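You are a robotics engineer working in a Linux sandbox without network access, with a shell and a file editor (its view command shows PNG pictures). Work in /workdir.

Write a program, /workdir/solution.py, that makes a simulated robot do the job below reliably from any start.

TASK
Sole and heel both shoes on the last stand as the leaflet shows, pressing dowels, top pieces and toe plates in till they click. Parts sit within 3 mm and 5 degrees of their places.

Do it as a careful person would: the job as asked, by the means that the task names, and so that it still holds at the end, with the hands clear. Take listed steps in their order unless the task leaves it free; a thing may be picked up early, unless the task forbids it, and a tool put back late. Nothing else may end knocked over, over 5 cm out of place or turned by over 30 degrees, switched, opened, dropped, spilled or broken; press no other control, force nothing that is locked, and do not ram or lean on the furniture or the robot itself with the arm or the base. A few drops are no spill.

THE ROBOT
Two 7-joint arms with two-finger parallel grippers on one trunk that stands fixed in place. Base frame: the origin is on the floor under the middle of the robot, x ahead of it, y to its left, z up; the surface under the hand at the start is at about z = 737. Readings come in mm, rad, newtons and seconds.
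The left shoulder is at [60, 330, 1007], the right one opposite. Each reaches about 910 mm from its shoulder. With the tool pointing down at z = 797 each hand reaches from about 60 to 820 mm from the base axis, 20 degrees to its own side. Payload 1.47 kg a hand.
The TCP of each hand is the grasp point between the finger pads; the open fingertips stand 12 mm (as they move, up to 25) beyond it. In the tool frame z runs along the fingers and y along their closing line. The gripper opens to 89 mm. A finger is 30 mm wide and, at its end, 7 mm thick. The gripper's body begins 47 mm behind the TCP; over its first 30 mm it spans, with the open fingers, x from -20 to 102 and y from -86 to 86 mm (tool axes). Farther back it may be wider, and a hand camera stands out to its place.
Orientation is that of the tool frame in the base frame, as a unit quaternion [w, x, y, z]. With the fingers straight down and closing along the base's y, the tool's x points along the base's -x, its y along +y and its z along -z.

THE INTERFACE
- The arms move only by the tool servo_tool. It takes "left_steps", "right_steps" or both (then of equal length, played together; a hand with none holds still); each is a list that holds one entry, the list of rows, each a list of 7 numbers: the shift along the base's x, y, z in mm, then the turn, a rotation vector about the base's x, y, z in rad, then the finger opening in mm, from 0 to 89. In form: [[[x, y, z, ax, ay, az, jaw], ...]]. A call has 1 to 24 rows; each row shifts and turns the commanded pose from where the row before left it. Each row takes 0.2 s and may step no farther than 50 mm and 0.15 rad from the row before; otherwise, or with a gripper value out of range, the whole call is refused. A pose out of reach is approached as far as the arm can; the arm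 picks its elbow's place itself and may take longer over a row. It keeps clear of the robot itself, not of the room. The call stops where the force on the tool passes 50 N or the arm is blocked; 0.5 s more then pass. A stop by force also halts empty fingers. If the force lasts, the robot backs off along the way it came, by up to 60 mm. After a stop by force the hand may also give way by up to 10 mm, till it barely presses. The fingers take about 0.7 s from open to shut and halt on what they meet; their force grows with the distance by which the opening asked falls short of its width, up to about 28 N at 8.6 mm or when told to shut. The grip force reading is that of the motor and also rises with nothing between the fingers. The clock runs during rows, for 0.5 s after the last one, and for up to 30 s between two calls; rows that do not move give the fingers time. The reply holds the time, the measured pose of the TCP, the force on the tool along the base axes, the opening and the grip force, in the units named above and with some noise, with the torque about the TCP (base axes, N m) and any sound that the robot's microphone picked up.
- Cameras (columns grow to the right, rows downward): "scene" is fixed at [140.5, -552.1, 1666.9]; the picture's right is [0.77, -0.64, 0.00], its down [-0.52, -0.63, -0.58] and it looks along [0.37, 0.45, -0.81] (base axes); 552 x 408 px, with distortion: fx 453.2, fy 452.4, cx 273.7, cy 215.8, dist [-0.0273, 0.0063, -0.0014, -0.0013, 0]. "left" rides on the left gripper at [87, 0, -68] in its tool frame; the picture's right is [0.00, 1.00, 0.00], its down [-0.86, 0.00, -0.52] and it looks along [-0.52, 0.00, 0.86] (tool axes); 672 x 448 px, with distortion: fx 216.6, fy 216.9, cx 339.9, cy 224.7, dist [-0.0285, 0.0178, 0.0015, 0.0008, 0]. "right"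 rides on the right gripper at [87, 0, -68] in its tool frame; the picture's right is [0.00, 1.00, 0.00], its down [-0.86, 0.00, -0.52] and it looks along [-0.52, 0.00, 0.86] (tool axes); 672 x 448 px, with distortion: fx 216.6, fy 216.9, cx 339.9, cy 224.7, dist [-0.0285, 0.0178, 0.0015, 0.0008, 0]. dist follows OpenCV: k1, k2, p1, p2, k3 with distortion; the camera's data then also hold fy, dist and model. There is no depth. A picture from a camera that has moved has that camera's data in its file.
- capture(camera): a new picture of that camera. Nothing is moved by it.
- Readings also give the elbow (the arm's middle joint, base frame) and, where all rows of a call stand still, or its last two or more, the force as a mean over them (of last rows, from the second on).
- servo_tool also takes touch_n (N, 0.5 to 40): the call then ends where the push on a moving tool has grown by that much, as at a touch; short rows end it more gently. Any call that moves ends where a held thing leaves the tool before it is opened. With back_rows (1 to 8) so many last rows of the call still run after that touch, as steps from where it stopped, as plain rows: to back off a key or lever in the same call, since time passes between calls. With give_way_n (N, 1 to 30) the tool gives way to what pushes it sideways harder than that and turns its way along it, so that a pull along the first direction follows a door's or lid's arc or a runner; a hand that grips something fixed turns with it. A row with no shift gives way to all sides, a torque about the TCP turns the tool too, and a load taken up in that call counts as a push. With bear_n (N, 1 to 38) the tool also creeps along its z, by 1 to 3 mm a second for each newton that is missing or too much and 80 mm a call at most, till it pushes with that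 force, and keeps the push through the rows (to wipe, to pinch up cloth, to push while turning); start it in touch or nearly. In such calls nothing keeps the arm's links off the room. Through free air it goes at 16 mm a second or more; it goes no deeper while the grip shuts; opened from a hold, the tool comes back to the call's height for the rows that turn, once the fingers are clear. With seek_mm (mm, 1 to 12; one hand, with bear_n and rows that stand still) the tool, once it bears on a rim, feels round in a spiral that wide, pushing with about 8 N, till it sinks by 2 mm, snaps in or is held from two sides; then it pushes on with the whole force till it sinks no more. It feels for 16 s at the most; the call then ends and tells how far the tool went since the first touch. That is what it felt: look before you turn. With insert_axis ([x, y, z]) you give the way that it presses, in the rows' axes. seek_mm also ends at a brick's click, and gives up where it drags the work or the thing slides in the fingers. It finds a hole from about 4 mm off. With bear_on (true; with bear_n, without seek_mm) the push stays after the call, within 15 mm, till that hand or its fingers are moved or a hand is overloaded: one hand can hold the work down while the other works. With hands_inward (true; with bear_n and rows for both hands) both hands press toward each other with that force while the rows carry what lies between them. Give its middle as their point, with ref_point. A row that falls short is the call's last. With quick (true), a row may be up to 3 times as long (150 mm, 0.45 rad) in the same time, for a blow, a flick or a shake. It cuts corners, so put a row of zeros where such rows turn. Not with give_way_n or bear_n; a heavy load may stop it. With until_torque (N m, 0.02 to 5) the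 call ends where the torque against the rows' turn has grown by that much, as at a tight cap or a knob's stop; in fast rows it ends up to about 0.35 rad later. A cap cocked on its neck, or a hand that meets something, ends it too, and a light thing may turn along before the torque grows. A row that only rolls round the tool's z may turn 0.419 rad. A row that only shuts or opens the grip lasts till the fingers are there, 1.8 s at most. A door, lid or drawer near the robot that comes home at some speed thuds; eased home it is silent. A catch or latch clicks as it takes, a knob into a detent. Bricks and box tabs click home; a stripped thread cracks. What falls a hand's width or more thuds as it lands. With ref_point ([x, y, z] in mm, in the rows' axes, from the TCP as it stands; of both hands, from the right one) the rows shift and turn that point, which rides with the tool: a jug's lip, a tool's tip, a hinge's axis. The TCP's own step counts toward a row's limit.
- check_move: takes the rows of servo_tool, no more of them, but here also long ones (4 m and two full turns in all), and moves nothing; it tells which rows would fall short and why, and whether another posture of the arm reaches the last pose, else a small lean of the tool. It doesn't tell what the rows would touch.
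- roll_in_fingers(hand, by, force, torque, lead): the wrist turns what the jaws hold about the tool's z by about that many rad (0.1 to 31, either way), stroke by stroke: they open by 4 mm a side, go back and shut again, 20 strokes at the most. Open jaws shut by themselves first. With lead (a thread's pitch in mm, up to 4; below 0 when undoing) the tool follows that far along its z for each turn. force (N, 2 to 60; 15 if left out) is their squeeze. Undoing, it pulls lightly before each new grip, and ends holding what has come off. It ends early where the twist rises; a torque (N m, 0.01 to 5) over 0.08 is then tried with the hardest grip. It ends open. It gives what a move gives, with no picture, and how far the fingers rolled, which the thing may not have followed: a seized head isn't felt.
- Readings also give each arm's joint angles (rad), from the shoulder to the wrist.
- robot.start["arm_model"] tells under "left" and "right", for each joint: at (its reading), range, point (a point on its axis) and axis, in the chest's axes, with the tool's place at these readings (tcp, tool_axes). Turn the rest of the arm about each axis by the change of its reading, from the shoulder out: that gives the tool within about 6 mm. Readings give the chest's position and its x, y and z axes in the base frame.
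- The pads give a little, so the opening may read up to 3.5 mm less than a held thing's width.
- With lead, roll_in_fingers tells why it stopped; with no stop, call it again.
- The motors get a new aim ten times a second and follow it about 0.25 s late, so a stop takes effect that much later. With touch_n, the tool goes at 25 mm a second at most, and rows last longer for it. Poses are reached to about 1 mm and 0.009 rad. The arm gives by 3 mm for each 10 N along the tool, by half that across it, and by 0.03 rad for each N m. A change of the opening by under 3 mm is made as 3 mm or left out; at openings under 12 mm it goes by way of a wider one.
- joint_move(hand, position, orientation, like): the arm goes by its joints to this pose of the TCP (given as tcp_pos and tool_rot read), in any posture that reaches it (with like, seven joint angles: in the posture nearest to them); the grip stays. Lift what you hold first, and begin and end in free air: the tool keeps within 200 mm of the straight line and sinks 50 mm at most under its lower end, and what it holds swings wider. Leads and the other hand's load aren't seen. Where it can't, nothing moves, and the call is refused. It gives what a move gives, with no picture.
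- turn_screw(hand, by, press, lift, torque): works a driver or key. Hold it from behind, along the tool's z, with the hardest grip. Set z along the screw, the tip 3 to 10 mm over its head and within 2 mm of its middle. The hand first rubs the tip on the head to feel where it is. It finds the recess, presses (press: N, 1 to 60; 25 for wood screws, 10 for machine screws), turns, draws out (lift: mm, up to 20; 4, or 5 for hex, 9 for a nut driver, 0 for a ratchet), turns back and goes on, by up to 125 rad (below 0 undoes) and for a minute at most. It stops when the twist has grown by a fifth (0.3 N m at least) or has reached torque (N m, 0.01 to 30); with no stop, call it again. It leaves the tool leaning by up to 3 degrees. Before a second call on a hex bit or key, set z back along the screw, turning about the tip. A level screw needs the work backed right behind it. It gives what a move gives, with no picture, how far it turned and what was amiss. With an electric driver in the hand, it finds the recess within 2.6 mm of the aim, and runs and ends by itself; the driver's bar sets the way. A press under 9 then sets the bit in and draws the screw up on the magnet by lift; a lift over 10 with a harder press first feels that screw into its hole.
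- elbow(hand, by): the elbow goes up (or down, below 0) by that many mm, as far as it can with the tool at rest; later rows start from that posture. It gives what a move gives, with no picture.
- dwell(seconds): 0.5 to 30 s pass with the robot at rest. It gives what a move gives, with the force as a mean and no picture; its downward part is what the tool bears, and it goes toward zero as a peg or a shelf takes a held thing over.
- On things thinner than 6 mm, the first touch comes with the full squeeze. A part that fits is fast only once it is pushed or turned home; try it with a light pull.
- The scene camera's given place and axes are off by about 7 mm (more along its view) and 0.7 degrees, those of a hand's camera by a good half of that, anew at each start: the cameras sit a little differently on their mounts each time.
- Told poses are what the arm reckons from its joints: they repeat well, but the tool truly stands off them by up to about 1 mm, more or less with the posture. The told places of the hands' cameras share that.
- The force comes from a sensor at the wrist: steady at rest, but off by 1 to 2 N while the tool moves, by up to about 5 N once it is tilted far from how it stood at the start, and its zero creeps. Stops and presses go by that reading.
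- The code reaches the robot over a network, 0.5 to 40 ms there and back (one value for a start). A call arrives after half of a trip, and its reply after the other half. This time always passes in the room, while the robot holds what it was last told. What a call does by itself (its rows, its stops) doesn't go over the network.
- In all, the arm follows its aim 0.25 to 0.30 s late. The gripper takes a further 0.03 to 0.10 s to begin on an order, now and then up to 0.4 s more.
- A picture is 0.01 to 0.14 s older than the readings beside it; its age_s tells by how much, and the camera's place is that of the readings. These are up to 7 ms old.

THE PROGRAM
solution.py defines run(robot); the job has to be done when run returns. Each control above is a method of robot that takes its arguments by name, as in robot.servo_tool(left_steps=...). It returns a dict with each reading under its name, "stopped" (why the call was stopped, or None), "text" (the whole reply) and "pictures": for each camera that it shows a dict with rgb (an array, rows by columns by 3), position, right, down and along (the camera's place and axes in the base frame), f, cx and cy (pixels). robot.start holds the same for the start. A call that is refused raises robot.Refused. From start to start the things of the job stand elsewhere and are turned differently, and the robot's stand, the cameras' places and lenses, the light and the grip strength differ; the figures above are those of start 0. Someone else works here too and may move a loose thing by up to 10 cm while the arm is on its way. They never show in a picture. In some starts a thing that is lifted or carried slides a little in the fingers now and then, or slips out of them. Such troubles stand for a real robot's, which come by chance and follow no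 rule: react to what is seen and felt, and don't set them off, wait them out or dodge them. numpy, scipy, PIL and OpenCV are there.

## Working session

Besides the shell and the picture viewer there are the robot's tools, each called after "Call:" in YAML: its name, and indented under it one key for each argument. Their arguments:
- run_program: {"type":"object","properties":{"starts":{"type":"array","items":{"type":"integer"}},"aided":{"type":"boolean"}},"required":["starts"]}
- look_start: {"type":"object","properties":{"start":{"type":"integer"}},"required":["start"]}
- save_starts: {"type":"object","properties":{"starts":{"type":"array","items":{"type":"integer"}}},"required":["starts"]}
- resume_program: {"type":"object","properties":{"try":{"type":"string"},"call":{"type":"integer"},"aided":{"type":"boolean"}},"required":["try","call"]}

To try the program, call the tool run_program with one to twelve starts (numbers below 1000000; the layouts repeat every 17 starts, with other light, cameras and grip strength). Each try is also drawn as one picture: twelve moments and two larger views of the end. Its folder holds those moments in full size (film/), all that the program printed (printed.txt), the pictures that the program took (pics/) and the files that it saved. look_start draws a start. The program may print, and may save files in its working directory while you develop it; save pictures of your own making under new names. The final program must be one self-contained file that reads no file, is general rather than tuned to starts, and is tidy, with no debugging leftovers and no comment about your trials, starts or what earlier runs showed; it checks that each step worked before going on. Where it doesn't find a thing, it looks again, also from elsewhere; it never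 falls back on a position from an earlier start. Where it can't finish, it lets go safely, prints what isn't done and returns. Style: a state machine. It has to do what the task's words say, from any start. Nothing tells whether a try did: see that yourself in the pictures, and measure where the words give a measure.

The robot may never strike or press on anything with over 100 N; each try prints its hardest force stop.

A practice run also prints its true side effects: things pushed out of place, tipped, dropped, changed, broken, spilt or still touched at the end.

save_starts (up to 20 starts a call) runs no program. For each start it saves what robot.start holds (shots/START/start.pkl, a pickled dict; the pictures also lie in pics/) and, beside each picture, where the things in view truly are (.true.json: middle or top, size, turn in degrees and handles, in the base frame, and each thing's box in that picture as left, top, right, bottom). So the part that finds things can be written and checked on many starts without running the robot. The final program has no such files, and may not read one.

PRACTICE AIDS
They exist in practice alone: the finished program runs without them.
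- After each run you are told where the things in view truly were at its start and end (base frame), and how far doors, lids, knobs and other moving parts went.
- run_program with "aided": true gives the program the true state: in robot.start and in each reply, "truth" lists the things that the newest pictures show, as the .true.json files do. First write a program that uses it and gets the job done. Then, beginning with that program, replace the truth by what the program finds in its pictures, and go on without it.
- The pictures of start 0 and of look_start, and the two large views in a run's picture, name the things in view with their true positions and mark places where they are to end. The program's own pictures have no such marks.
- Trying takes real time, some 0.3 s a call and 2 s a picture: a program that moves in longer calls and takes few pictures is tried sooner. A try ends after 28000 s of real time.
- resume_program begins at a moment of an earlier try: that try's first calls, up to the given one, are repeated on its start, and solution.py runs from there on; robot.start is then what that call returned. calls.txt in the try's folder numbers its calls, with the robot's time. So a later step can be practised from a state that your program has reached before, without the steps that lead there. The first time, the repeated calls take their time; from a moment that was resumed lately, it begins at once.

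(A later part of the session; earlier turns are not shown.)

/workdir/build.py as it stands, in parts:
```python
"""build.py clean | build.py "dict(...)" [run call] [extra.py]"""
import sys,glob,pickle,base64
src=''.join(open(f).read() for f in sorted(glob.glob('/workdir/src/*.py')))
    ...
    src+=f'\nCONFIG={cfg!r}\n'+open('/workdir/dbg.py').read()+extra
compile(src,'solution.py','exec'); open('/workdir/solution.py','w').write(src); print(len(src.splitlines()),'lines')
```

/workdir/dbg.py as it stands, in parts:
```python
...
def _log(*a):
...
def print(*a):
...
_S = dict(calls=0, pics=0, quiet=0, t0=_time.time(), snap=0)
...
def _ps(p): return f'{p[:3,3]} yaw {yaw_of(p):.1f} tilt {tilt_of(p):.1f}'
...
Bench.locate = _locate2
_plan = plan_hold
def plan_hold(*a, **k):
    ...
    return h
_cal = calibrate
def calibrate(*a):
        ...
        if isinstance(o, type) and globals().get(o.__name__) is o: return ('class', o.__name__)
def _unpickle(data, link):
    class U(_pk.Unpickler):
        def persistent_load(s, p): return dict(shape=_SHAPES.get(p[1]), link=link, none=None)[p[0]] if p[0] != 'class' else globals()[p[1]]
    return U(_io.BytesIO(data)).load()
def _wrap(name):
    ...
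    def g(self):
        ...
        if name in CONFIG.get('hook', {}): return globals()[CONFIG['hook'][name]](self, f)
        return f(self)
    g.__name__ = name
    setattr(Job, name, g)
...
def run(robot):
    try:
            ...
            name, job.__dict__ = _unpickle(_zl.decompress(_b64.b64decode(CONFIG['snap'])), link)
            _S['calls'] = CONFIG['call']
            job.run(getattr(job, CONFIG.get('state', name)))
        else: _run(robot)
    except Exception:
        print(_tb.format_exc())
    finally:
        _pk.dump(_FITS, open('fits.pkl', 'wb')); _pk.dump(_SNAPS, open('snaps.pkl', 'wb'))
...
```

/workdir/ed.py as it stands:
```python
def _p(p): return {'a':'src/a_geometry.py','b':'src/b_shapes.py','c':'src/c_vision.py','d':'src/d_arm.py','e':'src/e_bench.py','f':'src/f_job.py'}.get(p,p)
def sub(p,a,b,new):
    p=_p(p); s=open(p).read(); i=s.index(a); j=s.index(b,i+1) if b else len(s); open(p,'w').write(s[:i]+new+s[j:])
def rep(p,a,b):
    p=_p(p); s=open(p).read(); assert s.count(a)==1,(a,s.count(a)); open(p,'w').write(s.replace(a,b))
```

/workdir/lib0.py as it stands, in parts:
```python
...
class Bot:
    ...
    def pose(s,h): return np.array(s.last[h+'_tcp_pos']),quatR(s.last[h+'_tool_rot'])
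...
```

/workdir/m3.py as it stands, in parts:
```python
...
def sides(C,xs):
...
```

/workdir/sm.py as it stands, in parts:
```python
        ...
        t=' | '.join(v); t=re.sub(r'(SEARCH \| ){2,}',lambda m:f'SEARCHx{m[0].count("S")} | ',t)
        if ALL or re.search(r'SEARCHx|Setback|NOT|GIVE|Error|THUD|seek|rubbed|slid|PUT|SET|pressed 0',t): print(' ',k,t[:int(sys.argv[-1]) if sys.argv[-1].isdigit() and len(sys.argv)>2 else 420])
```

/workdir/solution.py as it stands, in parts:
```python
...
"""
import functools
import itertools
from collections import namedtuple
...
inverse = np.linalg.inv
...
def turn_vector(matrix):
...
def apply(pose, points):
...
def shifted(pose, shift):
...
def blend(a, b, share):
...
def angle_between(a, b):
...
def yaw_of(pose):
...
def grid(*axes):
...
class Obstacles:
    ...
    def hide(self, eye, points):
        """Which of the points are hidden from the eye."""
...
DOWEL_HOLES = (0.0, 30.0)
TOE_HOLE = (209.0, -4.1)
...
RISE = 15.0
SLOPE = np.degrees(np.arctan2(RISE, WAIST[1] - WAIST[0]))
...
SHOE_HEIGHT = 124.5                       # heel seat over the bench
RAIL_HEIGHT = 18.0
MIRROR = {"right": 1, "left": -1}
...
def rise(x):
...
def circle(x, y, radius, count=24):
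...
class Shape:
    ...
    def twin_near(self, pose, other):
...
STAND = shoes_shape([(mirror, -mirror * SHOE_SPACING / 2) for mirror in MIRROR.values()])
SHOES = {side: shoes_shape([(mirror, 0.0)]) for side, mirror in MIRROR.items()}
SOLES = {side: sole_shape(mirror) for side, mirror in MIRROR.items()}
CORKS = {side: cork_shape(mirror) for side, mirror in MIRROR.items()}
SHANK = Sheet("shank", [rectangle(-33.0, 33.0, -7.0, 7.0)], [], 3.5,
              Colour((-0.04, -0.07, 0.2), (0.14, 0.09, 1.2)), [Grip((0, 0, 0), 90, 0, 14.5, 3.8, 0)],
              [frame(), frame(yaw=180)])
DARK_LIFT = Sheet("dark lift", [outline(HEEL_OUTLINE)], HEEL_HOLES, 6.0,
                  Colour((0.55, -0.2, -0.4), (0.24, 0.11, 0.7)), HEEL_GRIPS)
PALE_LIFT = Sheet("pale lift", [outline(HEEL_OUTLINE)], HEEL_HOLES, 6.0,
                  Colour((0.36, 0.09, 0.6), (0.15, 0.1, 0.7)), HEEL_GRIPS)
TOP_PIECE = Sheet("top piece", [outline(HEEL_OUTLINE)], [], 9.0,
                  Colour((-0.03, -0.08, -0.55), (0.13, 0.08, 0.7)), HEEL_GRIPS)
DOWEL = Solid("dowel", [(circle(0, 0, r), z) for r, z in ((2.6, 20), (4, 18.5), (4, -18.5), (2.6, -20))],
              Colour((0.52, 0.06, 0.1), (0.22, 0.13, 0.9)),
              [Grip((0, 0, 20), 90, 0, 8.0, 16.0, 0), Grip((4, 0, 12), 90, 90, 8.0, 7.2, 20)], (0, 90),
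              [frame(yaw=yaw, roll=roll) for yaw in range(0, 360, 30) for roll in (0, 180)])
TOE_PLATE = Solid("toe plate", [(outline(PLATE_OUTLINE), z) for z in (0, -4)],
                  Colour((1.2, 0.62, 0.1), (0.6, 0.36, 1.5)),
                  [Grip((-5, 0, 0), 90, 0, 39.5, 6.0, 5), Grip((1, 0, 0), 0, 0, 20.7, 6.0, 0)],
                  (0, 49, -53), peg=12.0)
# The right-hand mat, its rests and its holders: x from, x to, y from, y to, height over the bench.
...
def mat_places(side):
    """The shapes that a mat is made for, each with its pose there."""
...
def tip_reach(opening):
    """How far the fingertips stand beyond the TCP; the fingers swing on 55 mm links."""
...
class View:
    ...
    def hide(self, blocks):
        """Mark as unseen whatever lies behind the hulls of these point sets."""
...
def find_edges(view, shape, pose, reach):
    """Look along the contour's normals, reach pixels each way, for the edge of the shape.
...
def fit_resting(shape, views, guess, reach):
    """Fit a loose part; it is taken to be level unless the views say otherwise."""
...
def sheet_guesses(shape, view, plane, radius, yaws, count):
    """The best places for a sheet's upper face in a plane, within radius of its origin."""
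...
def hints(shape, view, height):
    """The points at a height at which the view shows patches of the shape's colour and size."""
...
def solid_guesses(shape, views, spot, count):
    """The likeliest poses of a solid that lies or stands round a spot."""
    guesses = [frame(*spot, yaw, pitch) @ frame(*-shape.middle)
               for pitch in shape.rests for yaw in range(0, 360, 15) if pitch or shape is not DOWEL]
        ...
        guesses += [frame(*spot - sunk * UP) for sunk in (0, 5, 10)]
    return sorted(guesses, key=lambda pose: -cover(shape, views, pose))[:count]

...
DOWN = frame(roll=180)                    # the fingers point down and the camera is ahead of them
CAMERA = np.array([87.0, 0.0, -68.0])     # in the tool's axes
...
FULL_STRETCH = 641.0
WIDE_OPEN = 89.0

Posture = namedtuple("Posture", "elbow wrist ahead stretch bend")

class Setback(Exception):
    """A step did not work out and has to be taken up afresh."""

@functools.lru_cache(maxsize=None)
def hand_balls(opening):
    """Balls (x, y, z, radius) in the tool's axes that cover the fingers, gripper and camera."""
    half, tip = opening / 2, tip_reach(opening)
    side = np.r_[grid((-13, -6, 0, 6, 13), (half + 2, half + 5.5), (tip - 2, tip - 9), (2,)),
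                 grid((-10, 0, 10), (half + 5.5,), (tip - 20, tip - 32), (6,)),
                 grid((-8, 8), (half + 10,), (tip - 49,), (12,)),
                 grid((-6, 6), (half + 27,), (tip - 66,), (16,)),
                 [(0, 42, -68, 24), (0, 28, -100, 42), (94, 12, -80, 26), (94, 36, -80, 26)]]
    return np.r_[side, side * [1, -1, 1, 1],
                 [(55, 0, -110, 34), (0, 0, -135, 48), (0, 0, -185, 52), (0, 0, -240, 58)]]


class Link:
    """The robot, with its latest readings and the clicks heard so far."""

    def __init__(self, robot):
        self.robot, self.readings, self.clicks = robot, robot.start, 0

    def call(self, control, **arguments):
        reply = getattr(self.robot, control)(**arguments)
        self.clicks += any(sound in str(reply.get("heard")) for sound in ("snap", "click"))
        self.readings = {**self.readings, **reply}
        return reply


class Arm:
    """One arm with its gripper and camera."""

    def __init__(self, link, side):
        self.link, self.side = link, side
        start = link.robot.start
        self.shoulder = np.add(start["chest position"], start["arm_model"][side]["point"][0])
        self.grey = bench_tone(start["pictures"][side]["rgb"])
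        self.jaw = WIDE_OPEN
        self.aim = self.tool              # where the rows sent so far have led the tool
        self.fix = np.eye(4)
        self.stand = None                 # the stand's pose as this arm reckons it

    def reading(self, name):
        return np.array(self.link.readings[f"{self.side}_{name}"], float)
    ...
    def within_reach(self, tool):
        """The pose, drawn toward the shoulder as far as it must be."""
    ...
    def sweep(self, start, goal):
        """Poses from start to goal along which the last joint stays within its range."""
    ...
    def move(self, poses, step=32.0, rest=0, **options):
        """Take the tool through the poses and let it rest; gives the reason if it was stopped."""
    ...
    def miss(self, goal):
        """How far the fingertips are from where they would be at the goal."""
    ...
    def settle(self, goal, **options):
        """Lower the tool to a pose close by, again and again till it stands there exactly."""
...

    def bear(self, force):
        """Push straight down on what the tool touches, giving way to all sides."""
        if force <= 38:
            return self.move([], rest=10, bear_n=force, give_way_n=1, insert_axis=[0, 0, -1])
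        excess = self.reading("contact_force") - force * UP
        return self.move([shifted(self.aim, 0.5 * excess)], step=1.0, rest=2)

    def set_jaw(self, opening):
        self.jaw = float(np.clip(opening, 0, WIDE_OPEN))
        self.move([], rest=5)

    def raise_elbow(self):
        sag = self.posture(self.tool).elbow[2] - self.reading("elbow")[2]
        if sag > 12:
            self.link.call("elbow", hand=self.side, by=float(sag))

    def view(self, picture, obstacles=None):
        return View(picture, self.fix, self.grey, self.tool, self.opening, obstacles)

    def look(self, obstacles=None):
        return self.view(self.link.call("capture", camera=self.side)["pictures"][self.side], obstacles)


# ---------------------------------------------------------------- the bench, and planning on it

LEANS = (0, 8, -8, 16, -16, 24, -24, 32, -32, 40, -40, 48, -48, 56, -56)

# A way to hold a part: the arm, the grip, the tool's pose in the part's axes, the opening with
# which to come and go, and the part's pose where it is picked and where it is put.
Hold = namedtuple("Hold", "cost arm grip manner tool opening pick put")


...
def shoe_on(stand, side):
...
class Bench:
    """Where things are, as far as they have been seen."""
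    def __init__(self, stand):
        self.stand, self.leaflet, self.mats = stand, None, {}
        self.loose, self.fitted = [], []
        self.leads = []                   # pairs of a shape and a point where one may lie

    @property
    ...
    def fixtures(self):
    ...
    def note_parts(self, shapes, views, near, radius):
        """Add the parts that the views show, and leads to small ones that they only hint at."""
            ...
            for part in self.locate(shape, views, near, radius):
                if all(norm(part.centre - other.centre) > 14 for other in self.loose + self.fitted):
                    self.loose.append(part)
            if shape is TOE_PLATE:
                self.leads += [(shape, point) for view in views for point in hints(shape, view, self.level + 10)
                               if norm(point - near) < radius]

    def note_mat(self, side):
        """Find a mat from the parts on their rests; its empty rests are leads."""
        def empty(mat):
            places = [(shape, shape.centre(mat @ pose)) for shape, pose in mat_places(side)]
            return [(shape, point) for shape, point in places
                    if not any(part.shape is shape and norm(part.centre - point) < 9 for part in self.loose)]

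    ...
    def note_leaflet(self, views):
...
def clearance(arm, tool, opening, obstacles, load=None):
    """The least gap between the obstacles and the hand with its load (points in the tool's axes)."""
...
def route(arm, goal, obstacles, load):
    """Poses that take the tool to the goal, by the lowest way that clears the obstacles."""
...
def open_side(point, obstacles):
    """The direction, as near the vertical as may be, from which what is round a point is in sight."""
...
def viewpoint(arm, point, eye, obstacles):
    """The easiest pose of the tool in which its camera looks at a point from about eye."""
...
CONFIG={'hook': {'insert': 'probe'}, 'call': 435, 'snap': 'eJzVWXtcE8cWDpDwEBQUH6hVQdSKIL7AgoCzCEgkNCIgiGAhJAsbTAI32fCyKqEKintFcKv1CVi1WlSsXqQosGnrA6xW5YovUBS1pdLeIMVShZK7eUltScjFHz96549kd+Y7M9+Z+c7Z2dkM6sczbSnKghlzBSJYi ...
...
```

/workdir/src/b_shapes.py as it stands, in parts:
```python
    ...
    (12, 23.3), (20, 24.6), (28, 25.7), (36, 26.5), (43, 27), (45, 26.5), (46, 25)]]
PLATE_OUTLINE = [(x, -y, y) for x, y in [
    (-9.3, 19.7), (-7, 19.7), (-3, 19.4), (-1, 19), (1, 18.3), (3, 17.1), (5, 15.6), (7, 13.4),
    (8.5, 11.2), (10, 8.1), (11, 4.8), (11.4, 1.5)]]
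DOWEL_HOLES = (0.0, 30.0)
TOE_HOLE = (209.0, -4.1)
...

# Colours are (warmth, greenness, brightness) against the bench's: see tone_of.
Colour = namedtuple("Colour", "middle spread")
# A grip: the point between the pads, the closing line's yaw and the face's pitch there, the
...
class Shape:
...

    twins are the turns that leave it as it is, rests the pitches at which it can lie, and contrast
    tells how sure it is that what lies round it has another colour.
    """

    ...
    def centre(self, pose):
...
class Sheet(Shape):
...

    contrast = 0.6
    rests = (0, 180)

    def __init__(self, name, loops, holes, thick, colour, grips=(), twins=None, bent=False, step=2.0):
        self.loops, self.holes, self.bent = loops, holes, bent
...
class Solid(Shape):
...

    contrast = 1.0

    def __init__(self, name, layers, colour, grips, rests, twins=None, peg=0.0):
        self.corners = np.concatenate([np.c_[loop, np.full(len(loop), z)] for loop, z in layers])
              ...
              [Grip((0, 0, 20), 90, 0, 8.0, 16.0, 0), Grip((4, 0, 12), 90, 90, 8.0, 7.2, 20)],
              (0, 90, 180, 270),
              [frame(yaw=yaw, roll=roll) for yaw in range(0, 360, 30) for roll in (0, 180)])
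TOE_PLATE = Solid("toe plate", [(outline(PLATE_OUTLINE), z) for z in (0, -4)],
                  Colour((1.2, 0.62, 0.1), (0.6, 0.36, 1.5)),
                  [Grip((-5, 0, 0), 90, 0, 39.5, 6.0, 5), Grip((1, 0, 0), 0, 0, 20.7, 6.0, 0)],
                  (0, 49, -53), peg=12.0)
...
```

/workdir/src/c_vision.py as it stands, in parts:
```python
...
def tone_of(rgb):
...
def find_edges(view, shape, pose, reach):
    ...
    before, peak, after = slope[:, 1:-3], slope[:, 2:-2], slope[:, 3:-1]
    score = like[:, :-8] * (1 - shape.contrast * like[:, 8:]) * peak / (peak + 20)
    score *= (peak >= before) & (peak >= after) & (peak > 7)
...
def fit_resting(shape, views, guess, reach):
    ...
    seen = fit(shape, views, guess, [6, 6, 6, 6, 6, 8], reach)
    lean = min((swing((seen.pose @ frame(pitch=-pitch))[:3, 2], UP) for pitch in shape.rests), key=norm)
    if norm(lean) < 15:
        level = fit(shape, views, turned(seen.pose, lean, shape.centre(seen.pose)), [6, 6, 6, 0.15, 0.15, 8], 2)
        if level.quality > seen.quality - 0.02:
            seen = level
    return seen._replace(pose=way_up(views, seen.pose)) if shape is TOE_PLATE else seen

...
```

```bash
cd /workdir && python3 - <<'E'
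from ed import *
rep('b','''
    contrast = 0.6
    rests = (0, 180)
''','''
    rests = (0, 180)
''')
rep('b','''
    contrast = 1.0
''','')
rep('b','''    twins are the turns that leave it as it is, rests the pitches at which it can lie, and contrast
    tells how sure it is that what lies round it has another colour.
''','''    twins are the turns that leave it as it is; rests are the pitches at which it can lie.
''')
rep('b','''see tone_of.
Colour = namedtuple("Colour", "middle spread")''','''see tone_of.  Their
# rarity tells how sure it is that nothing round a thing has its colour.
Colour = namedtuple("Colour", "middle spread rarity", defaults=[0.6])''')
rep('b','(0.6, 0.36, 1.5))','(0.6, 0.36, 1.5), 1.0)')
rep('b','(0, 90, 180, 270)','(0, 90, 180)')
rep('c','shape.contrast','shape.colour.rarity')
rep('c','''    lean = min((swing((seen.pose @ frame(pitch=-pitch))[:3, 2], UP) for pitch in shape.rests), key=norm)
    if norm(lean) < 15:
        level = fit(shape, views, turned(seen.pose, lean, shape.centre(seen.pose)), [6, 6, 6, 0.15, 0.15, 8], 2)
        if level.quality > seen.quality - 0.02:
            seen = level
''','''    tilt, hinge = tilt_of(seen.pose), unit(np.cross(UP, seen.pose[:3, 2]))
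    rest = min(np.abs(shape.rests), key=lambda rest: abs(rest - tilt))
    if abs(rest - tilt) < 15:
        resting = fit(shape, views, turned(seen.pose, (rest - tilt) * hinge, shape.centre(seen.pose)),
                      [6, 6, 6, 0.15, 8 if rest % 180 else 0.15, 8], 2,
                      np.column_stack([hinge, np.cross(UP, hinge), UP]))
        if resting.quality > seen.quality - 0.02:
            seen = resting
''')
sub('b','PLATE_OUTLINE =','DOWEL_HOLES','''PLATE_OUTLINE = [(x, -y, y) for x, y in [
    (-9.4, 20), (-7, 20), (-3, 19.7), (-1, 19.3), (1, 18.6), (3, 17.4), (5, 15.8), (7, 13.6),
    (8.6, 11.3), (10.1, 8.2), (11.1, 4.8), (11.5, 1.5)]]
''')
E
sed -i 's/90, 0, 39.5, 6.0, 5), Grip((1, 0, 0), 0, 0, 20.7/90, 0, 40.0, 6.0, 5), Grip((1, 0, 0), 0, 0, 20.9/' src/b_shapes.py; python3 t14.py
```

```text
>>> 013/0 TOE_PLATE [5, 6] 0.94 [599.84 499.95 750.19] 34.2 0.0 [-0.01 -0.04 -0.09]
>>> 013/0 TOE_PLATE [11, 12] 0.88 [ 607.65 -422.32  744.95] -33.8 49.0 [-0.24 -0.08  0.34]
>>> 013/0 TOE_PLATE [79, 80] 0.92 [599.46 498.8  751.14] 31.9 0.0 [-0.32 -0.91  0.92]
>>> 013/0 TOE_PLATE [82, 83] 0.75 [ 606.56 -420.5   745.72] -30.2 53.1 [-0.77  1.41  1.  ]
>>> 0.79/1.2 0.83/1.1 0.78/2.4 0.76/0.7 0.73/1.0 0.93/0.1 0.95/0.0 0.96/0.1 0.95/0.0 0.95/0.1 0.95/0.0 0.91/0.1 0.91/0.0
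>>> 013/2 TOE_PLATE [5, 6] 0.91 [669.98  55.59 757.11] 96.9 0.0 [ 0.08 -0.1  -0.08]
>>> 013/2 TOE_PLATE [11, 12] 0.94 [ 636.02 -528.09  752.23] -65.9 49.0 [-0.1  -0.18 -0.21]
>>> 013/2 TOE_PLATE [81, 82] 0.94 [ 636.46 -528.58  753.62] -65.9 53.0 [ 0.6  -0.21  1.36]
>>> 013/2 TOE_PLATE [86, 87] 0.91 [717.52 131.83 743.62] -88.3 180.0 [ 0.15  0.11 -0.45]
>>> 013/2 TOE_PLATE [88, 89] 0.91 [717.04 131.35 745.07] -88.5 180.0 [ 0.88 -0.9   1.16]
>>> 0.87/2.0 0.82/1.3 0.80/1.7 0.92/0.0 0.89/0.0 0.93/0.1 0.94/0.0 0.95/0.1 0.95/0.0 0.92/0.3 0.92/0.0 0.90/0.3 0.90/0.1
>>> 013/1 TOE_PLATE [5, 6] 0.97 [489.73 287.32 764.85] 7.2 0.0 [-0.   -0.02 -0.06]
>>> 013/1 TOE_PLATE [11, 12] 0.96 [ 361.63 -416.26  758.7 ] -151.8 0.0 [ 0.05 -0.    0.02]
>>> 0.82/1.9 0.81/1.7 0.79/0.4 0.72/1.6
>>> 013/3 TOE_PLATE [5, 6] 0.97 [622.11 141.99 760.86] 6.4 0.0 [ 0.12 -0.18 -0.3 ]
>>> 013/3 TOE_PLATE [23, 24] 0.94 [620.06 142.48 761.23] 6.3 13.0 [-0.16  0.27  0.32]
>>> 013/3 TOE_PLATE [25, 26] 0.91 [621.59 141.6  760.06] 6.2 0.0 [-0.11 -0.1   0.09]
>>> 013/3 TOE_PLATE [31, 32] 0.95 [ 443.31 -495.38  762.95] 110.8 0.0 [-0.13 -0.17 -0.28]
>>> 0.88/1.5 0.85/2.2 0.79/1.2 0.79/1.4
>>> 0.85/1.4 0.85/1.1 0.79/1.0 0.73/1.1 0.91/0.3 0.93/0.1 0.96/0.1 0.96/0.0 0.86/0.1 0.86/0.0 0.93/0.1 0.93/0.0
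```

```bash
cd /workdir && python3 - <<'E'
from ed import *
rep('b','(0, 90, 180),','(0, 90, -90, 180),')
rep('b','(0, 49, -53), peg','(0, 49, -53, 180), peg')
rep('c','''    rest = min(np.abs(shape.rests), key=lambda rest: abs(rest - tilt))
''','''    rest = abs(min(shape.rests, key=lambda pitch: tilt_of(seen.pose @ frame(pitch=-pitch))))
''')
sub('c','    guesses = [frame(*spot, yaw, pitch)','    return sorted(guesses','''    pitches = (90,) if shape is DOWEL else shape.rests[:-1]
    guesses = [frame(*spot, yaw, pitch) @ frame(*-shape.middle) for pitch in pitches for yaw in range(0, 360, 15)]
    if shape is DOWEL:
        guesses += [frame(*spot - sunk * UP) for sunk in (0, 5, 10)]
''')
sub('d','                 grid((-6, 6), (half + 27,)','class Link','''                 grid((-6, 6), (half + 31,), (tip - 68,), (16,)),
                 [(0, 42, -68, 24), (86, 12, -84, 22)]]
    rim = [(x, y, -94, 15) for x, y in circle(0, 0, 46, 16)]
    return np.r_[side, side * [1, -1, 1, 1], rim, [(55, 0, -110, 34)], grid((0,), (0,), (-125, -180, -240), (58,))]


''')
sub('d','    def bear(self','    def raise_elbow','''    def bear(self, force):
        """Push straight down on what the tool touches, giving way to all sides."""
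        self.load = force
        if force <= 38:
            return self.move([], rest=10, bear_n=force, give_way_n=1, insert_axis=[0, 0, -1])
        excess = self.reading("contact_force") - force * UP
        return self.move([shifted(self.aim, 0.5 * excess)], step=1.0, rest=2)

    def push_till_click(self, forces):
        for force in forces:
            if self.link.clicks or self.bear(force):
                return

    def draw_back(self, height):
        """Raise the tool, and take back in the same row what the arm has given under a push."""
        self.aim = shifted(self.tool, -GIVE * self.load * UP)
        self.move([self.within_reach(shifted(self.tool, height * UP))], step=49 if self.load > 3 else 10, rest=1)
        self.aim, self.load = self.tool, 0

    def grip(self, width):
        self.jaw = max(width - 12, 0.0)
        self.move([], rest=5)

    def let_go(self, opening):
        """Ease the grip off before the fingers move, so that the part doesn't spring."""
        openings = [*np.arange(max(self.jaw + 4, 12), opening - 3, 4.0), opening, opening]
        self.link.call("servo_tool", **{self.side + "_steps": [[[0.0] * 6 + [float(o)] for o in openings]]})
        self.jaw = opening

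''')
rep('d','''        self.aim = self.tool              # where the rows sent so far have led the tool
''','''        self.aim = self.tool              # where the rows sent so far have led the tool
        self.load = 0                     # how hard the tool was last told to push
''')
rep('d','WIDE_OPEN = 89.0\n','WIDE_OPEN = 89.0\nGIVE = 0.6                                # how far the tool lags behind its aim for each newton\n')

rep('e','''# A way to hold a part: the arm, the grip, the tool's pose in the part's axes, the opening with
# which to come and go, and the part's pose where it is picked and where it is put.
Hold = namedtuple("Hold", "cost arm grip manner tool opening pick put")
''','''# How the tool sits on a grip: at the part's underside or not, turned about its z, and leaning.
Manner = namedtuple("Manner", "under turn lean")
# A way to hold a part: the arm, the grip, the tool's pose in the part's axes, the opening with
# which to come and go, and the part's pose where it is picked and where it is put.
Hold = namedtuple("Hold", "cost part arm grip manner tool opening pick put")
# Where a part of some shape may lie, and from how far to look there.
Lead = namedtuple("Lead", "shape point distance")
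''')
rep('e','''        self.loose, self.fitted = [], []
        self.leads = []                   # pairs of a shape and a point where one may lie
''','''        self.loose, self.fitted, self.leads = [], [], []
''')
rep('e','''                if all(norm(part.centre - other.centre) > 14 for other in self.loose + self.fitted):
                    self.loose.append(part)
            if shape is TOE_PLATE:
                self.leads += [(shape, point) for view in views for point in hints(shape, view, self.level + 10)
                               if norm(point - near) < radius]''','''                if all(norm(part.centre - other.centre) > (5 if other in self.fitted else 14)
                       for other in self.loose + self.fitted):
                    self.loose.append(part)
            if shape is TOE_PLATE:
                self.leads += [Lead(shape, point, 180) for view in views
                               for point in hints(shape, view, self.level + 10) if norm(point - near) < radius]''')
rep('e','''            return [(shape, point) for shape, point in places
''','''            return [Lead(shape, point, 200) for shape, point in places
''')
sub('e','@functools.lru_cache(maxsize=None)\ndef tool_on',None,'''@functools.lru_cache(maxsize=None)
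def tool_on(shape, grip, manner):
    """The tool's pose in a part's axes for a grip."""
    rotation = frame(pitch=manner.lean) @ DOWN
    pad = apply(rotation, grid(np.arange(-15, 15.1), (0,), tip_reach(grip.width) - np.arange(0, 38, 0.5)))
    depth = pad[:, 2].min() + grip.bite - pad[:, 2]
    middle = pad[(depth > 0) & (depth < shape.thick), 0].mean()
    face = frame(*grip.at, pitch=grip.pitch) @ (shape.overturn if manner.under else frame())
    return (face @ frame(yaw=grip.yaw - 90 + manner.turn)
            @ shifted(rotation, [-middle, 0, -grip.bite - pad[:, 2].min()]))


def ways_to_hold(arms, part, puts, obstacles):
    """The ways to pick a part up and bring it to one of the poses puts."""

    def easiest(arm, poses, tool, openings):
        choices = [(np.inf, None)]
        for pose in poses:
            tilt = 180 - tilt_of(pose @ tool)
            strain = arm.strain(pose @ tool) if tilt < 66 else np.inf
            if strain < np.inf and all(clearance(arm, shifted(pose @ tool, 2.5 * UP), opening, obstacles) > -1.5
                                       for opening in openings):
                room = clearance(arm, pose @ tool @ frame(z=-14), openings[0], obstacles)
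                slant = angle_between(apply(pose @ tool, CAMERA) - shape.centre(pose), UP)
                choices.append((strain + 0.3 * tilt + 4 * max(0, 8 - room) + 0.6 * max(0, slant - 55), pose))
        return min(choices, key=lambda choice: choice[0])

    shape, holds = part.shape, []
    picks, puts = ([pose @ twin for pose in poses for twin in shape.twins] for poses in ([part.pose], puts))
    under = all(tilt_of(pick) > 110 for pick in picks)
    for arm, grip, turn, lean in itertools.product(arms, shape.grips, (0, 180), LEANS):
        manner = Manner(under, turn, lean)
        tool = tool_on(shape, grip, manner)
        openings = min(grip.width + 13, WIDE_OPEN), grip.width
        pick_cost, pick = easiest(arm, picks, tool, openings)
        put_cost, put = easiest(arm, [] if pick is None else puts, tool, openings)
        if put is not None:
            cost = (grip.cost + 0.6 * abs(lean) + pick_cost + put_cost + 0.1 * abs(part.centre[1] - put[1, 3])
                    + 0.08 * (abs(part.centre[1] - arm.shoulder[1]) + abs(put[1, 3] - arm.shoulder[1])))
            holds.append(Hold(cost, part, arm, grip, manner, tool, openings[0], pick, put))
    return holds


def stopovers(shape, spot, attitudes):
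    """The poses in which a part, in one of these attitudes, may be set down on a level spot."""
    poses = []
    for yaw, attitude in itertools.product(range(-90, 91, 45), attitudes):
        heights = apply(attitude, shape.cloud)[:, 2]
        foot = shape.cloud[heights < heights.min() + 0.1].mean(0)
        poses.append(spot @ frame(yaw=yaw) @ frame(*(foot - shape.middle)[:2]) @ attitude @ frame(*-foot))
    return poses


''')
E
cat > src/f_job.py <<'E'
# ---------------------------------------------------------------- the job

# A step of the leaflet on one shoe: the part's place in the shoe's axes, how far it slides along
# its z to get there, and whether it has to click.
Step = namedtuple("Step", "side shape place entry clicks")

# Where to look for a missing part: a point in the stand's axes, and the camera's lean from there.
SEARCH_ROUND = [
    ((130, 90, -115), (0, 1.2)), ((130, -90, -115), (0, -1.2)), ((60, 450, -115), (0, 0)),
    ((60, -450, -115), (0, 0)), ((300, 130, -115), (0, 0)), ((260, -200, -115), (0, 0)),
    ((-40, 200, -115), (0, 0)), ((-40, -200, -115), (0, 0)), ((270, 420, -115), (0, 0)),
    ((220, -450, -115), (0, 0)), ((-40, 0, -115), (-0.4, 0)), ((210, 0, -115), (0.7, 0)),
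    ((100, 0, 12), (0, 0)), ((130, 280, -110), (0, 0)), ((110, -280, -110), (0, 0))]
MOST_SETBACKS = 9                         # in any one step
PUSHES = (14, 26, 38, 42, 45, 48, 48)


def leaflet_steps():
    """Every step, on both shoes before the next; the shoes take turns to be first."""

    def stages(side):
        toe = frame(TOE_HOLE[0], MIRROR[side] * TOE_HOLE[1], RISE + 9)
        return [[Step(side, SHANK, frame(87, 0, rise(87), pitch=-SLOPE), 3.5, False)],
                [Step(side, CORKS[side], frame(z=RISE), 4.0, False)],
                [Step(side, DOWEL, frame(x, 0, 7), 13.0, True) for x in DOWEL_HOLES],
                [Step(side, SOLES[side], frame(z=5), 27.0, False)],
                [Step(side, DARK_LIFT, frame(z=11), 22.0, False)],
                [Step(side, PALE_LIFT, frame(z=17), 16.0, False)],
                [Step(side, DARK_LIFT, frame(z=23), 10.0, False)],
                [Step(side, TOP_PIECE, frame(z=32), 4.5, True)],
                [Step(side, TOE_PLATE, toe, 12.0, True)]]

    steps = []
    for number, (right, left) in enumerate(zip(stages("right"), stages("left"))):
        steps += left + right if number % 2 else right + left
    return steps


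class Job:
    """The state machine: each state is a method that returns the next state."""

    def __init__(self, robot):
        self.link = Link(robot)
        self.arms = {side: Arm(self.link, side) for side in ("left", "right")}
        self.steps = leaflet_steps()
        self.bench = self.arm = self.hold = None
        self.held = None                  # the pose of the part in the tool's axes
        self.place = None                 # where it is to be inserted, in the shoe's axes
        self.target = None                # the same in the base frame, as last seen
        self.failures = []                # the hold of each setback in this step
        self.visited = []                 # the eye points from which its part has been looked for
        self.presses = 0

    def run(self, state):
        while state:
            try:
                state = state()
            except Setback as setback:
                print("Setback:", setback)
                state = self.recover

    # -- helpers

    @property
    def step(self):
        return self.steps[0]

    @property
    def part(self):
        return self.hold.part

    @property
    def shoe(self):
        return shoe_on(self.arm.stand, self.step.side)

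    @property
    def normal(self):
        return (self.shoe @ self.step.place)[:3, 2]

    @property
    def soled(self):
        return any(part.shape is SOLES[self.step.side] for part in self.bench.fitted)

    def loose(self, shape):
        return [part for part in self.bench.loose if part.shape is shape]

    def missing(self):
        """The shapes of which fewer are known than needed."""
        needed = [step.shape for step in self.steps]
        return [shape for shape in dict.fromkeys(needed) if len(self.loose(shape)) < needed.count(shape)]

    def holding(self):
        return self.held is not None and abs(self.arm.opening - self.hold.grip.width + 1) < 4.5

    def times_failed(self, hold):
        return sum((other.arm, other.grip, other.manner[:2]) == (hold.arm, hold.grip, hold.manner[:2])
                   for other in self.failures if other)

    def travel(self, goal, arm=None, step=32.0):
        arm = arm or self.arm
        carrying = arm is self.arm and self.held is not None
        load = apply(self.held, self.part.shape.cloud[::3]) if carrying else None
        obstacles = self.bench.obstacles(self.part if carrying else None)
        for _ in range(3):
            arm.aim = arm.tool
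            stopped = arm.move(route(arm, goal, obstacles, load), step, rest=1)
            push = arm.reading("contact_force")
            if norm(push) > 8:
                arm.move([shifted(arm.tool, 15 * unit(push))])
                raise Setback("the hand has met something")
            if stopped and "fell short" not in stopped:
                raise Setback(stopped)
            if arm.miss(goal) < 8:
                return
        raise Setback("the arm does not get there")

    def park(self, arm):
        self.travel(frame(*arm.shoulder[:2] + [310, 0], self.bench.level + 290) @ DOWN, arm)
        arm.raise_elbow()

    def use(self, arm):
        if self.arm not in (None, arm):
            self.park(self.arm)
        self.arm = arm

    def look(self):
        return self.arm.look(self.bench.fixtures())

    def scan(self, point, distance, direction=UP):
        """Two views of a point from either side of a direction, or none where the arm can't."""
        arm = self.arm
        aside = unit(np.cross(UP, point - arm.shoulder + 1e4 * direction))
        tools = [viewpoint(arm, point, point + distance * unit(direction + way * aside),
                           self.bench.obstacles()) for way in (-0.25, 0.25)]
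        if any(tool is None for tool in tools):
            return []
        arm.jaw, views = WIDE_OPEN, []
        for tool in sorted(tools, key=lambda t: norm(t[:3, 3] - arm.tool[:3, 3])):
            self.travel(tool)
            views.append(self.look())
        return views

    def next_lookout(self):
        """The point and the eye of the next look for the step's part: leads first, then a round."""
        bench, shape = self.bench, self.step.shape
        leads = ((lead.point, lead.point + lead.distance * open_side(lead.point, bench.fixtures()))
                 for lead in bench.leads if lead.shape is shape
                 and all(norm(lead.point - part.centre) > 25 for part in self.loose(shape)))
        rounds = (apply(bench.stand, [point, point + distance * unit(np.r_[lean, 1.0])])
                  for distance in (230, 300) for point, lean in SEARCH_ROUND)
        for point, eye in itertools.chain(leads, rounds):
            if all(norm(eye - other) > 45 for other in self.visited):
                return point, eye
        return None

    def seen_shoe(self, view, pose):
        """The shoe's pose as a view shows it, in which the part is at the given pose."""
        side, soled = self.step.side, self.soled
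        view.hide([apply(pose, self.part.shape.cloud)])
        mark, offset = (SOLES[side], frame(z=5)) if soled else (SHOES[side], frame())
        seen = fit(mark, [view], self.shoe @ offset, [1, 1, 0.6, 0.2, 0.2, 1 if soled else 0.3], 3)
        return seen.pose @ inverse(offset) if seen.quality > 0.75 and seen.seen > 0.2 else self.shoe

    def lose_part(self):
        """Forget where the part is, and look for it first where it may have fallen."""
        bench, part = self.bench, self.part
        if self.held is not None:
            part.pose, self.held = self.arm.tool @ self.held, None
        high, low = np.r_[part.centre[:2], bench.stand[2, 3] + 15], np.r_[part.centre[:2], bench.level + 12]
        leads = [Lead(part.shape, low, 200), Lead(part.shape, low, 290)]
        if part.centre[2] > high[2] - 30 and bench.fixtures().distance(high[None]) < 60:
            leads.insert(0, Lead(part.shape, high, 170))
        bench.loose.remove(part)
        bench.leads, self.visited = leads + bench.leads, []

    def let_go(self):
        self.part.pose, self.held = self.arm.tool @ self.held, None
        self.arm.let_go(self.hold.opening)
        self.arm.draw_back(self.hold.grip.bite + 16)

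    def lay_down(self, pose):
        """Bring the part over a pose, lower it till it touches, and let it go."""
        arm, goal = self.arm, pose @ inverse(self.held)
        self.travel(arm.within_reach(shifted(goal, 30 * UP)))
        arm.settle(shifted(goal, 20 * UP), touch_n=4)
        arm.move([shifted(goal, -8 * UP)], step=1.5, touch_n=4)
        self.let_go()

    # -- states

    def find_stand(self):
        """Find the shoes in the hand cameras' pictures; where they don't show, look from elsewhere."""
        sightings = []
        for arm in self.arms.values():
            if self.failures:
                shift = [220 + 25 * len(self.failures), 130 * MIRROR[arm.side], 80]
                arm.move(arm.sweep(arm.tool, shifted(DOWN, arm.shoulder + shift)), rest=1)
            view = arm.look()
            plane = frame(550, 0, arm.shoulder[2] - 140)
            sightings += [fit(STAND, [view], guess, [20, 20, 15, 0.7, 0.7, 8], 14)
                          for guess in sheet_guesses(STAND, view, plane, 330, np.arange(0, 360, 6), 2)]
        best = max(sightings, key=lambda s: s.quality, default=None)
        if best is None or best.quality < 0.65:
            raise Setback("the shoes are not in sight")
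        self.bench = Bench(frame(*best.pose[:3, 3], yaw_of(best.pose)))
        self.arm = self.arms["right"]
        return self.calibrate

    def calibrate(self):
        """Look at the shoes from four sides and touch one, to learn how the camera truly sits."""
        arm = next(arm for arm in self.arms.values() if arm.stand is None)
        self.use(arm)
        stand, sightings = self.bench.stand, []
        bearing = np.degrees(np.arctan2(*(stand[:3, 3] - arm.shoulder)[1::-1]))
        arm.jaw = WIDE_OPEN
        for x, y, twist, pitch in ((20, 80, 100, 0), (160, 60, 0, -25), (90, 0, -100, -20), (20, -10, 0, 0)):
            point = apply(shoe_on(stand, arm.side), (x, MIRROR[arm.side] * y, 0))
            tool = frame(yaw=bearing + MIRROR[arm.side] * twist, pitch=pitch) @ DOWN
            self.travel(arm.within_reach(shifted(tool, point - apply(tool, (10, 0, 125)))))
            view = arm.look()
            seen = fit(STAND, [view], stand, [15, 15, 15, 1, 1, 3], 16)
            seen = fit(STAND, [view], seen.pose, [15, 15, 15, 1, 1, 3], 5)
            if seen.quality > 0.7:
                sightings.append((view, find_edges(view, STAND, seen.pose, 2)))
        if len(sightings) < 3:
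            raise Setback("the shoes are not seen well enough")
        arm.fix, stand = calibrate(sightings, arm.fix, stand, None)
        self.bench.stand = stand
        arm.jaw = 0.0
        touch = frame(*apply(shoe_on(stand, arm.side), (15, 0, tip_reach(0))), bearing) @ DOWN
        self.travel(shifted(touch, 9 * UP))
        touched = arm.move([shifted(touch, -8 * UP)], step=1.2, touch_n=3)
        felt = arm.tool[2, 3] - tip_reach(0)
        arm.draw_back(40)
        if not touched:
            raise Setback("the shoe is not felt where it is seen")
        arm.fix, arm.stand = calibrate(sightings, arm.fix, stand, felt)
        self.bench.stand = arm.stand
        return self.survey

    def survey(self):
        """Find the leaflet, the mat and the parts on this arm's side."""
        side, bench = self.arm.side, self.bench
        point = apply(bench.stand, (120, -MIRROR[side] * 290, RAIL_HEIGHT - SHOE_HEIGHT))
        views = self.scan(point, 310)
        if views:
            bench.note_leaflet(views)
            bench.note_parts({shape for shape, _ in mat_places(side)} - {DOWEL}, views, point, 330)
            bench.note_mat(side)
            bench.note_parts([DOWEL, TOE_PLATE], views, point, 330)
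        return self.find

    def find(self):
        if any(arm.stand is None for arm in self.arms.values()):
            return self.calibrate
        if self.step.shape in self.missing() and self.next_lookout():
            return self.search
        return self.plan if self.loose(self.step.shape) else self.give_up

    def search(self):
        point, eye = self.next_lookout()
        self.visited.append(eye)
        self.use(min(self.arms.values(), key=lambda arm: norm(eye - arm.shoulder)))
        views = self.scan(point, norm(eye - point), unit(eye - point))
        if views:
            self.bench.note_parts(self.missing(), views, point, 200)
        return self.find

    def plan(self):
        """Choose a part and a way to hold it: straight to its place, or else by way of a stopover."""
        step, shape, bench = self.step, self.step.shape, self.bench
        parts = self.loose(shape)
        parts = [part for part in parts if part.centre[2] > bench.level + 80] or parts
        lift = (min(step.entry, 7) - 1) * self.normal
        entry = shifted(self.shoe @ step.place, lift)
        ball = self.shoe @ frame(160, 0, RISE + 5 * self.soled)
        goals = [(0, [entry], True)]
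        if shape is TOE_PLATE:
            goals += [(120, stopovers(shape, ball, [frame(pitch=pitch) for pitch in (49, 62, 75)]), False),
                      (200, [entry @ frame(yaw=yaw) for yaw in range(45, 360, 45)], True),
                      (300, stopovers(shape, ball, [frame(pitch=180)]), False)]
        elif shape is not DOWEL and shape not in SOLES.values():
            goals += [(200, stopovers(shape, ball, [frame()]), False)]
        best, self.hold = np.inf, None
        for detour, puts, inserts in goals:
            for part in parts if detour < best else []:
                for hold in ways_to_hold(self.arms.values(), part, puts, bench.obstacles(part)):
                    cost = detour + hold.cost + 40 * self.times_failed(hold)
                    if cost < best:
                        best, self.hold = cost, hold
                        self.place = inverse(self.shoe) @ shifted(hold.put, -lift) if inserts else None
        if self.hold is None:
            for part in parts:
                bench.loose.remove(part)
                bench.leads.insert(0, Lead(shape, part.centre, 170))
            self.visited = []
            raise Setback(f"there is no way to take the {shape.name}")
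        self.part.pose = self.hold.pick
        self.use(self.hold.arm)
        return self.approach

    def approach(self):
        """Look at the part from beside its grip and from just over it."""
        arm, hold, part = self.arm, self.hold, self.part
        arm.jaw = hold.opening
        lookouts = [arm.within_reach(part.pose @ hold.tool @ frame(*shift)) for shift in (
            (-45, 55, -55), (-45, -55, -55), (0, 55, -70), (0, -55, -70), (-60, 0, -90), (0, 0, -70))]
        self.travel(max(lookouts, key=lambda tool: (
            arm.strain(tool) < np.inf, min(10, clearance(arm, tool, arm.jaw, self.bench.obstacles())))))
        arm.raise_elbow()
        views = [self.look()]
        seen = fit(part.shape, views, part.pose, [5, 5, 2, 1, 1, 8], 5)
        if seen.quality > 0.6:
            self.travel(arm.within_reach(seen.pose @ hold.tool @ frame(z=-hold.grip.bite - 14)), step=14)
            views.append(self.look())
            seen = fit_resting(part.shape, views, seen.pose, 3)
        if seen.quality <= 0.6 or angle_between(seen.pose[:3, 2], part.pose[:3, 2]) > 30:
            self.lose_part()
            raise Setback(f"the {part.shape.name} is not where it was")
        part.pose = seen.pose
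        self.hold = hold._replace(pick=seen.pose)
        return self.grasp

    def grasp(self):
        arm, hold = self.arm, self.hold
        arm.settle(hold.pick @ hold.tool, touch_n=5)
        self.held = inverse(arm.tool) @ hold.pick
        self.held[1, 3] = inverse(hold.tool)[1, 3]
        arm.grip(hold.grip.width)
        if self.holding():
            arm.move([shifted(arm.tool, 30 * UP)], step=8)
        if not self.holding():
            raise Setback("the grip has missed")
        return self.carry

    def carry(self):
        if self.place is None:
            return self.stop_over
        over = shifted(self.shoe @ self.place, (self.step.entry + 16) * self.normal)
        self.travel(self.arm.within_reach(over @ inverse(self.held)))
        return self.align

    def stop_over(self):
        """Set the part down, to take it afresh."""
        self.lay_down(self.hold.put)
        self.lose_part()
        self.hold = None
        return self.recover

    def align(self):
        """See how the part sits in the fingers and where its place is, in one picture."""
        arm, shape = self.arm, self.part.shape
        view = self.look()
        if not self.holding():
            raise Setback(f"the {shape.name} has left the fingers")
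        if shape is not DOWEL:
            pose, axes = arm.tool @ self.held, arm.tool[:3, :3]
            firm = fit(shape, [view], pose, [0.15, 0.05, 0.15, 0.2, 0.2, 0.6], 1.5, axes)
            slid = fit(shape, [view], pose, [4, 0.3, 1.5, 1, 6, 3], 7, axes)
            seen = firm if firm.quality > slid.quality - 0.12 else slid
            if seen is slid: print("slid", shape.centre(slid.pose) - shape.centre(pose), turn_vector(slid.pose @ inverse(pose)))  # DEBUG
            if seen.quality < 0.5:
                raise Setback(f"the {shape.name} sits badly in the fingers")
            self.held = inverse(arm.tool) @ seen.pose
        self.target = self.seen_shoe(view, arm.tool @ self.held) @ self.place
        return self.insert

    def insert(self):
        """Lower the part into its place; feel round for the hole where it stays on the rim."""
        arm, step, normal = self.arm, self.step, self.normal
        goal = self.target @ inverse(self.held)
        enough = 0.6 * step.entry if step.clicks else 3.0

        def short():
            return (arm.tool - goal)[:3, 3] @ normal

        self.link.clicks = self.presses = 0
        arm.settle(shifted(goal, (step.entry + 2.5) * normal), touch_n=6)
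        arm.move([shifted(goal, (step.entry - 5) * normal)], step=1, touch_n=4)
        pegged = step.entry > 4
        for _ in range(2):
            if pegged and short() > enough:
                arm.move([shifted(goal, -3 * normal)], step=2, touch_n=8)
        if pegged and short() > enough and self.holding():
            print("seek", round(short(), 1))  # DEBUG
            arm.move([], rest=3, bear_n=10, seek_mm=5, insert_axis=(-normal).tolist())
            arm.bear(1)
        print("short", self.part.shape.name, round(short(), 1))  # DEBUG
        if not self.holding() or short() > (0.75 * step.entry if pegged else step.entry + 4):
            arm.draw_back(step.entry + 10)
            raise Setback(f"the {step.shape.name} does not go in")
        if step.clicks and self.hold.grip.bite < step.shape.thick:
            arm.push_till_click(PUSHES[:3])
            print("held push", self.link.clicks, arm.load, round(short(), 1))  # DEBUG
        return self.release

    def release(self):
        self.let_go()
        return self.press if self.part.shape is DOWEL else self.inspect

    def inspect(self):
        """See where the part has come to lie; one that lies far off is taken up again."""
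        part, shape = self.part, self.part.shape
        if shape is TOE_PLATE:
            views = self.scan(part.centre, 150) or [self.look()]
            seen = max((fit(shape, views, self.target @ frame(z=1, yaw=yaw), [2, 2, 2, 0.3, 0.3, 10], 4)
                        for yaw in (0, -15, 15)), key=lambda s: s.quality)
        else:
            views = [self.look()]
            seen = fit(shape, views, self.target, [3, 3, 2, 0.3, 0.3, 4], 5)
        self.target = shape.twin_near(self.seen_shoe(views[-1], seen.pose) @ self.step.place, seen.pose)
        print("seen", round(seen.quality, 2), shape.centre(seen.pose) - shape.centre(self.target), turn_vector(seen.pose @ inverse(self.target)))  # DEBUG
        if seen.quality < 0.5 and not self.link.clicks:
            self.lose_part()
            raise Setback(f"the {shape.name} is not in its place")
        part.pose = seen.pose
        askew = abs(yaw_of(inverse(self.target) @ seen.pose))
        if shape is TOE_PLATE and askew > 2.0 + 0.3 * len(self.failures):
            self.hold = None
            raise Setback(f"the {shape.name} sits askew")
        return self.press

    def press(self):
        """Press the part home with the fingertips, and feel how high it stands."""
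        arm, part, hold, clicks = self.arm, self.part, self.hold, self.step.clicks
        spread = 0.0 if clicks else max(hold.grip.width - 18, 0)
        home = self.target @ tool_on(part.shape, hold.grip._replace(width=spread, bite=0.1), hold.manner)

        def height():
            return (arm.tool - home)[:3, 3] @ self.normal

        arm.jaw = spread
        if arm.miss(home) > 35:
            self.travel(arm.within_reach(shifted(home, 18 * UP)))
        arm.move([shifted(home, 14 * UP)], rest=4)
        arm.aim = blend(arm.aim, arm.tool, 0.8)
        arm.move([shifted(home, -6 * UP)], step=2, touch_n=4)
        print("before", round(height(), 1))  # DEBUG
        if clicks and height() > -2:
            arm.push_till_click(PUSHES)
            if arm.load: print("pressed", self.link.clicks, arm.load, round(height(), 1))  # DEBUG
        elif height() > 1.2:
            dragged = self.target @ inverse(part.pose) @ arm.tool
            dragged = shifted(dragged, (arm.tool - dragged)[2, 3] * UP)
            spiral = [shifted(dragged, apply(frame(yaw=yaw), (1.5 + yaw / 340, 0, 0))) for yaw in range(0, 720, 45)]
            arm.load = 3 + 4 * self.presses
            arm.move([dragged, *spiral, dragged], step=3, bear_n=arm.load, insert_axis=[0, 0, -1])
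            print("rubbed", round(height(), 1))  # DEBUG
        felt = height()
        arm.draw_back(14)
        if (self.link.clicks and felt < 2.2) if clicks else felt < 1.2:
            return self.next_step
        self.presses += 1
        if felt < -2:
            self.lose_part()
        if felt < -2 or self.presses > 2:
            raise Setback(f"the {part.shape.name} does not go home")
        arm.jaw = hold.opening
        arm.move([arm.within_reach(shifted(home, 22 * UP))], rest=3)
        return self.press if part.shape is DOWEL else self.inspect

    def next_step(self):
        self.part.pose = self.shoe @ self.step.place
        self.bench.loose.remove(self.part)
        self.bench.fitted.append(self.part)
        self.steps.pop(0)
        self.hold, self.failures, self.visited = None, [], []
        return self.find if self.steps else self.finish

    def recover(self):
        """Go on from where a setback has left things."""
        self.failures.append(self.hold)
        if len(self.failures) > MOST_SETBACKS:
            return self.give_up
        if self.holding():
            if self.times_failed(self.hold) % 2 == 0:
                self.hold, self.place = self.hold._replace(put=self.hold.pick), None
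            return self.carry
        if self.held is not None:
            self.let_go()
            self.lose_part()
        self.hold = None
        return self.find if self.bench else self.find_stand

    def give_up(self):
        print("Not done:", ", ".join(f"{step.shape.name} ({step.side} shoe)" for step in self.steps))
        if self.holding():
            with contextlib.suppress(Setback):
                self.lay_down(self.hold.pick)
        if self.holding():
            with contextlib.suppress(Setback):
                self.arm.aim = self.arm.tool
                self.arm.move([shifted(self.arm.tool, -200 * UP)], step=4, touch_n=4)
                self.let_go()
        return self.finish

    def finish(self):
        with contextlib.suppress(Setback):
            if self.arm:
                self.park(self.arm)
        return None


def run(robot):
    job = Job(robot)
    job.run(job.find_stand)
E
python3 - <<'E'
from ed import *
rep('a','import functools\n','import contextlib\nimport functools\n')
rep('d','''        reply = getattr(self.robot, control)(**arguments)
''','''        try:
            reply = getattr(self.robot, control)(**arguments)
        except self.robot.Refused as refusal:
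            raise Setback(refusal) from refusal
''')
sub('dbg.py','_plan = plan_hold','_cal = calibrate','')
rep('dbg.py','''        return f(self)
''','''        if name == 'approach':
            h = self.hold; _log(f'  plan {h.arm.side} cost {h.cost:.0f} w{h.grip.width} {tuple(h.manner)} pick {_ps(h.pick@h.tool)} put {_ps(h.put@h.tool)}')
            if h.cost > 90 or self.place is None: print('HOLD', h.arm.side[0], round(h.cost), h.grip.width, tuple(map(int, h.manner)), 'via' if self.place is None else '')
        return f(self)
''')
rep('build.py',"compile(src","if sys.argv[1]=='clean': src=''.join(l for l in src.splitlines(True) if not l.rstrip().endswith('# DEBUG'))\ncompile(src")
rep('sm.py',"r'SEARCHx|Setback|NOT|GIVE|Error|THUD|seek|rubbed|slid|PUT|SET|pressed 0'","r'SEARCHx|Setback|NOT|GIVE|Error|THUD|seek|rubbed|slid|HOLD|pressed 0'")
E
python3 build.py clean; python3 -m pyflakes solution.py 2>&1 | head
```

```text
1640 lines
python3.13: No module named pyflakes
```

```bash
cd /workdir && python3 - <<'E'
from ed import *
rep('dbg.py',"""            _S['calls'] = CONFIG['call']
""","""            _S['calls'] = CONFIG['call']
            if not hasattr(job, 'failures'):
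                job.failures, job.visited, job.place, job.presses, job.hold = [], [], None, 0, None
                for a in job.arms.values(): a.load = 0
                job.bench.leads = [Lead(*l, 180) for l in job.bench.leads]
""")
rep('dbg.py',"""if p[0] != 'class' else globals()[p[1]]""","""if p[0] != 'class' else _OldHold if p[1] == 'Hold' and CONFIG.get('old') else globals()[p[1]]""")
rep('dbg.py',"def _unpickle","class _OldHold:\n    def __new__(c, *a): return object.__new__(c)\ndef _unpickle")
E
python3 build.py "dict(old=1)" 013_start2 503
```

```text
1760 lines
```

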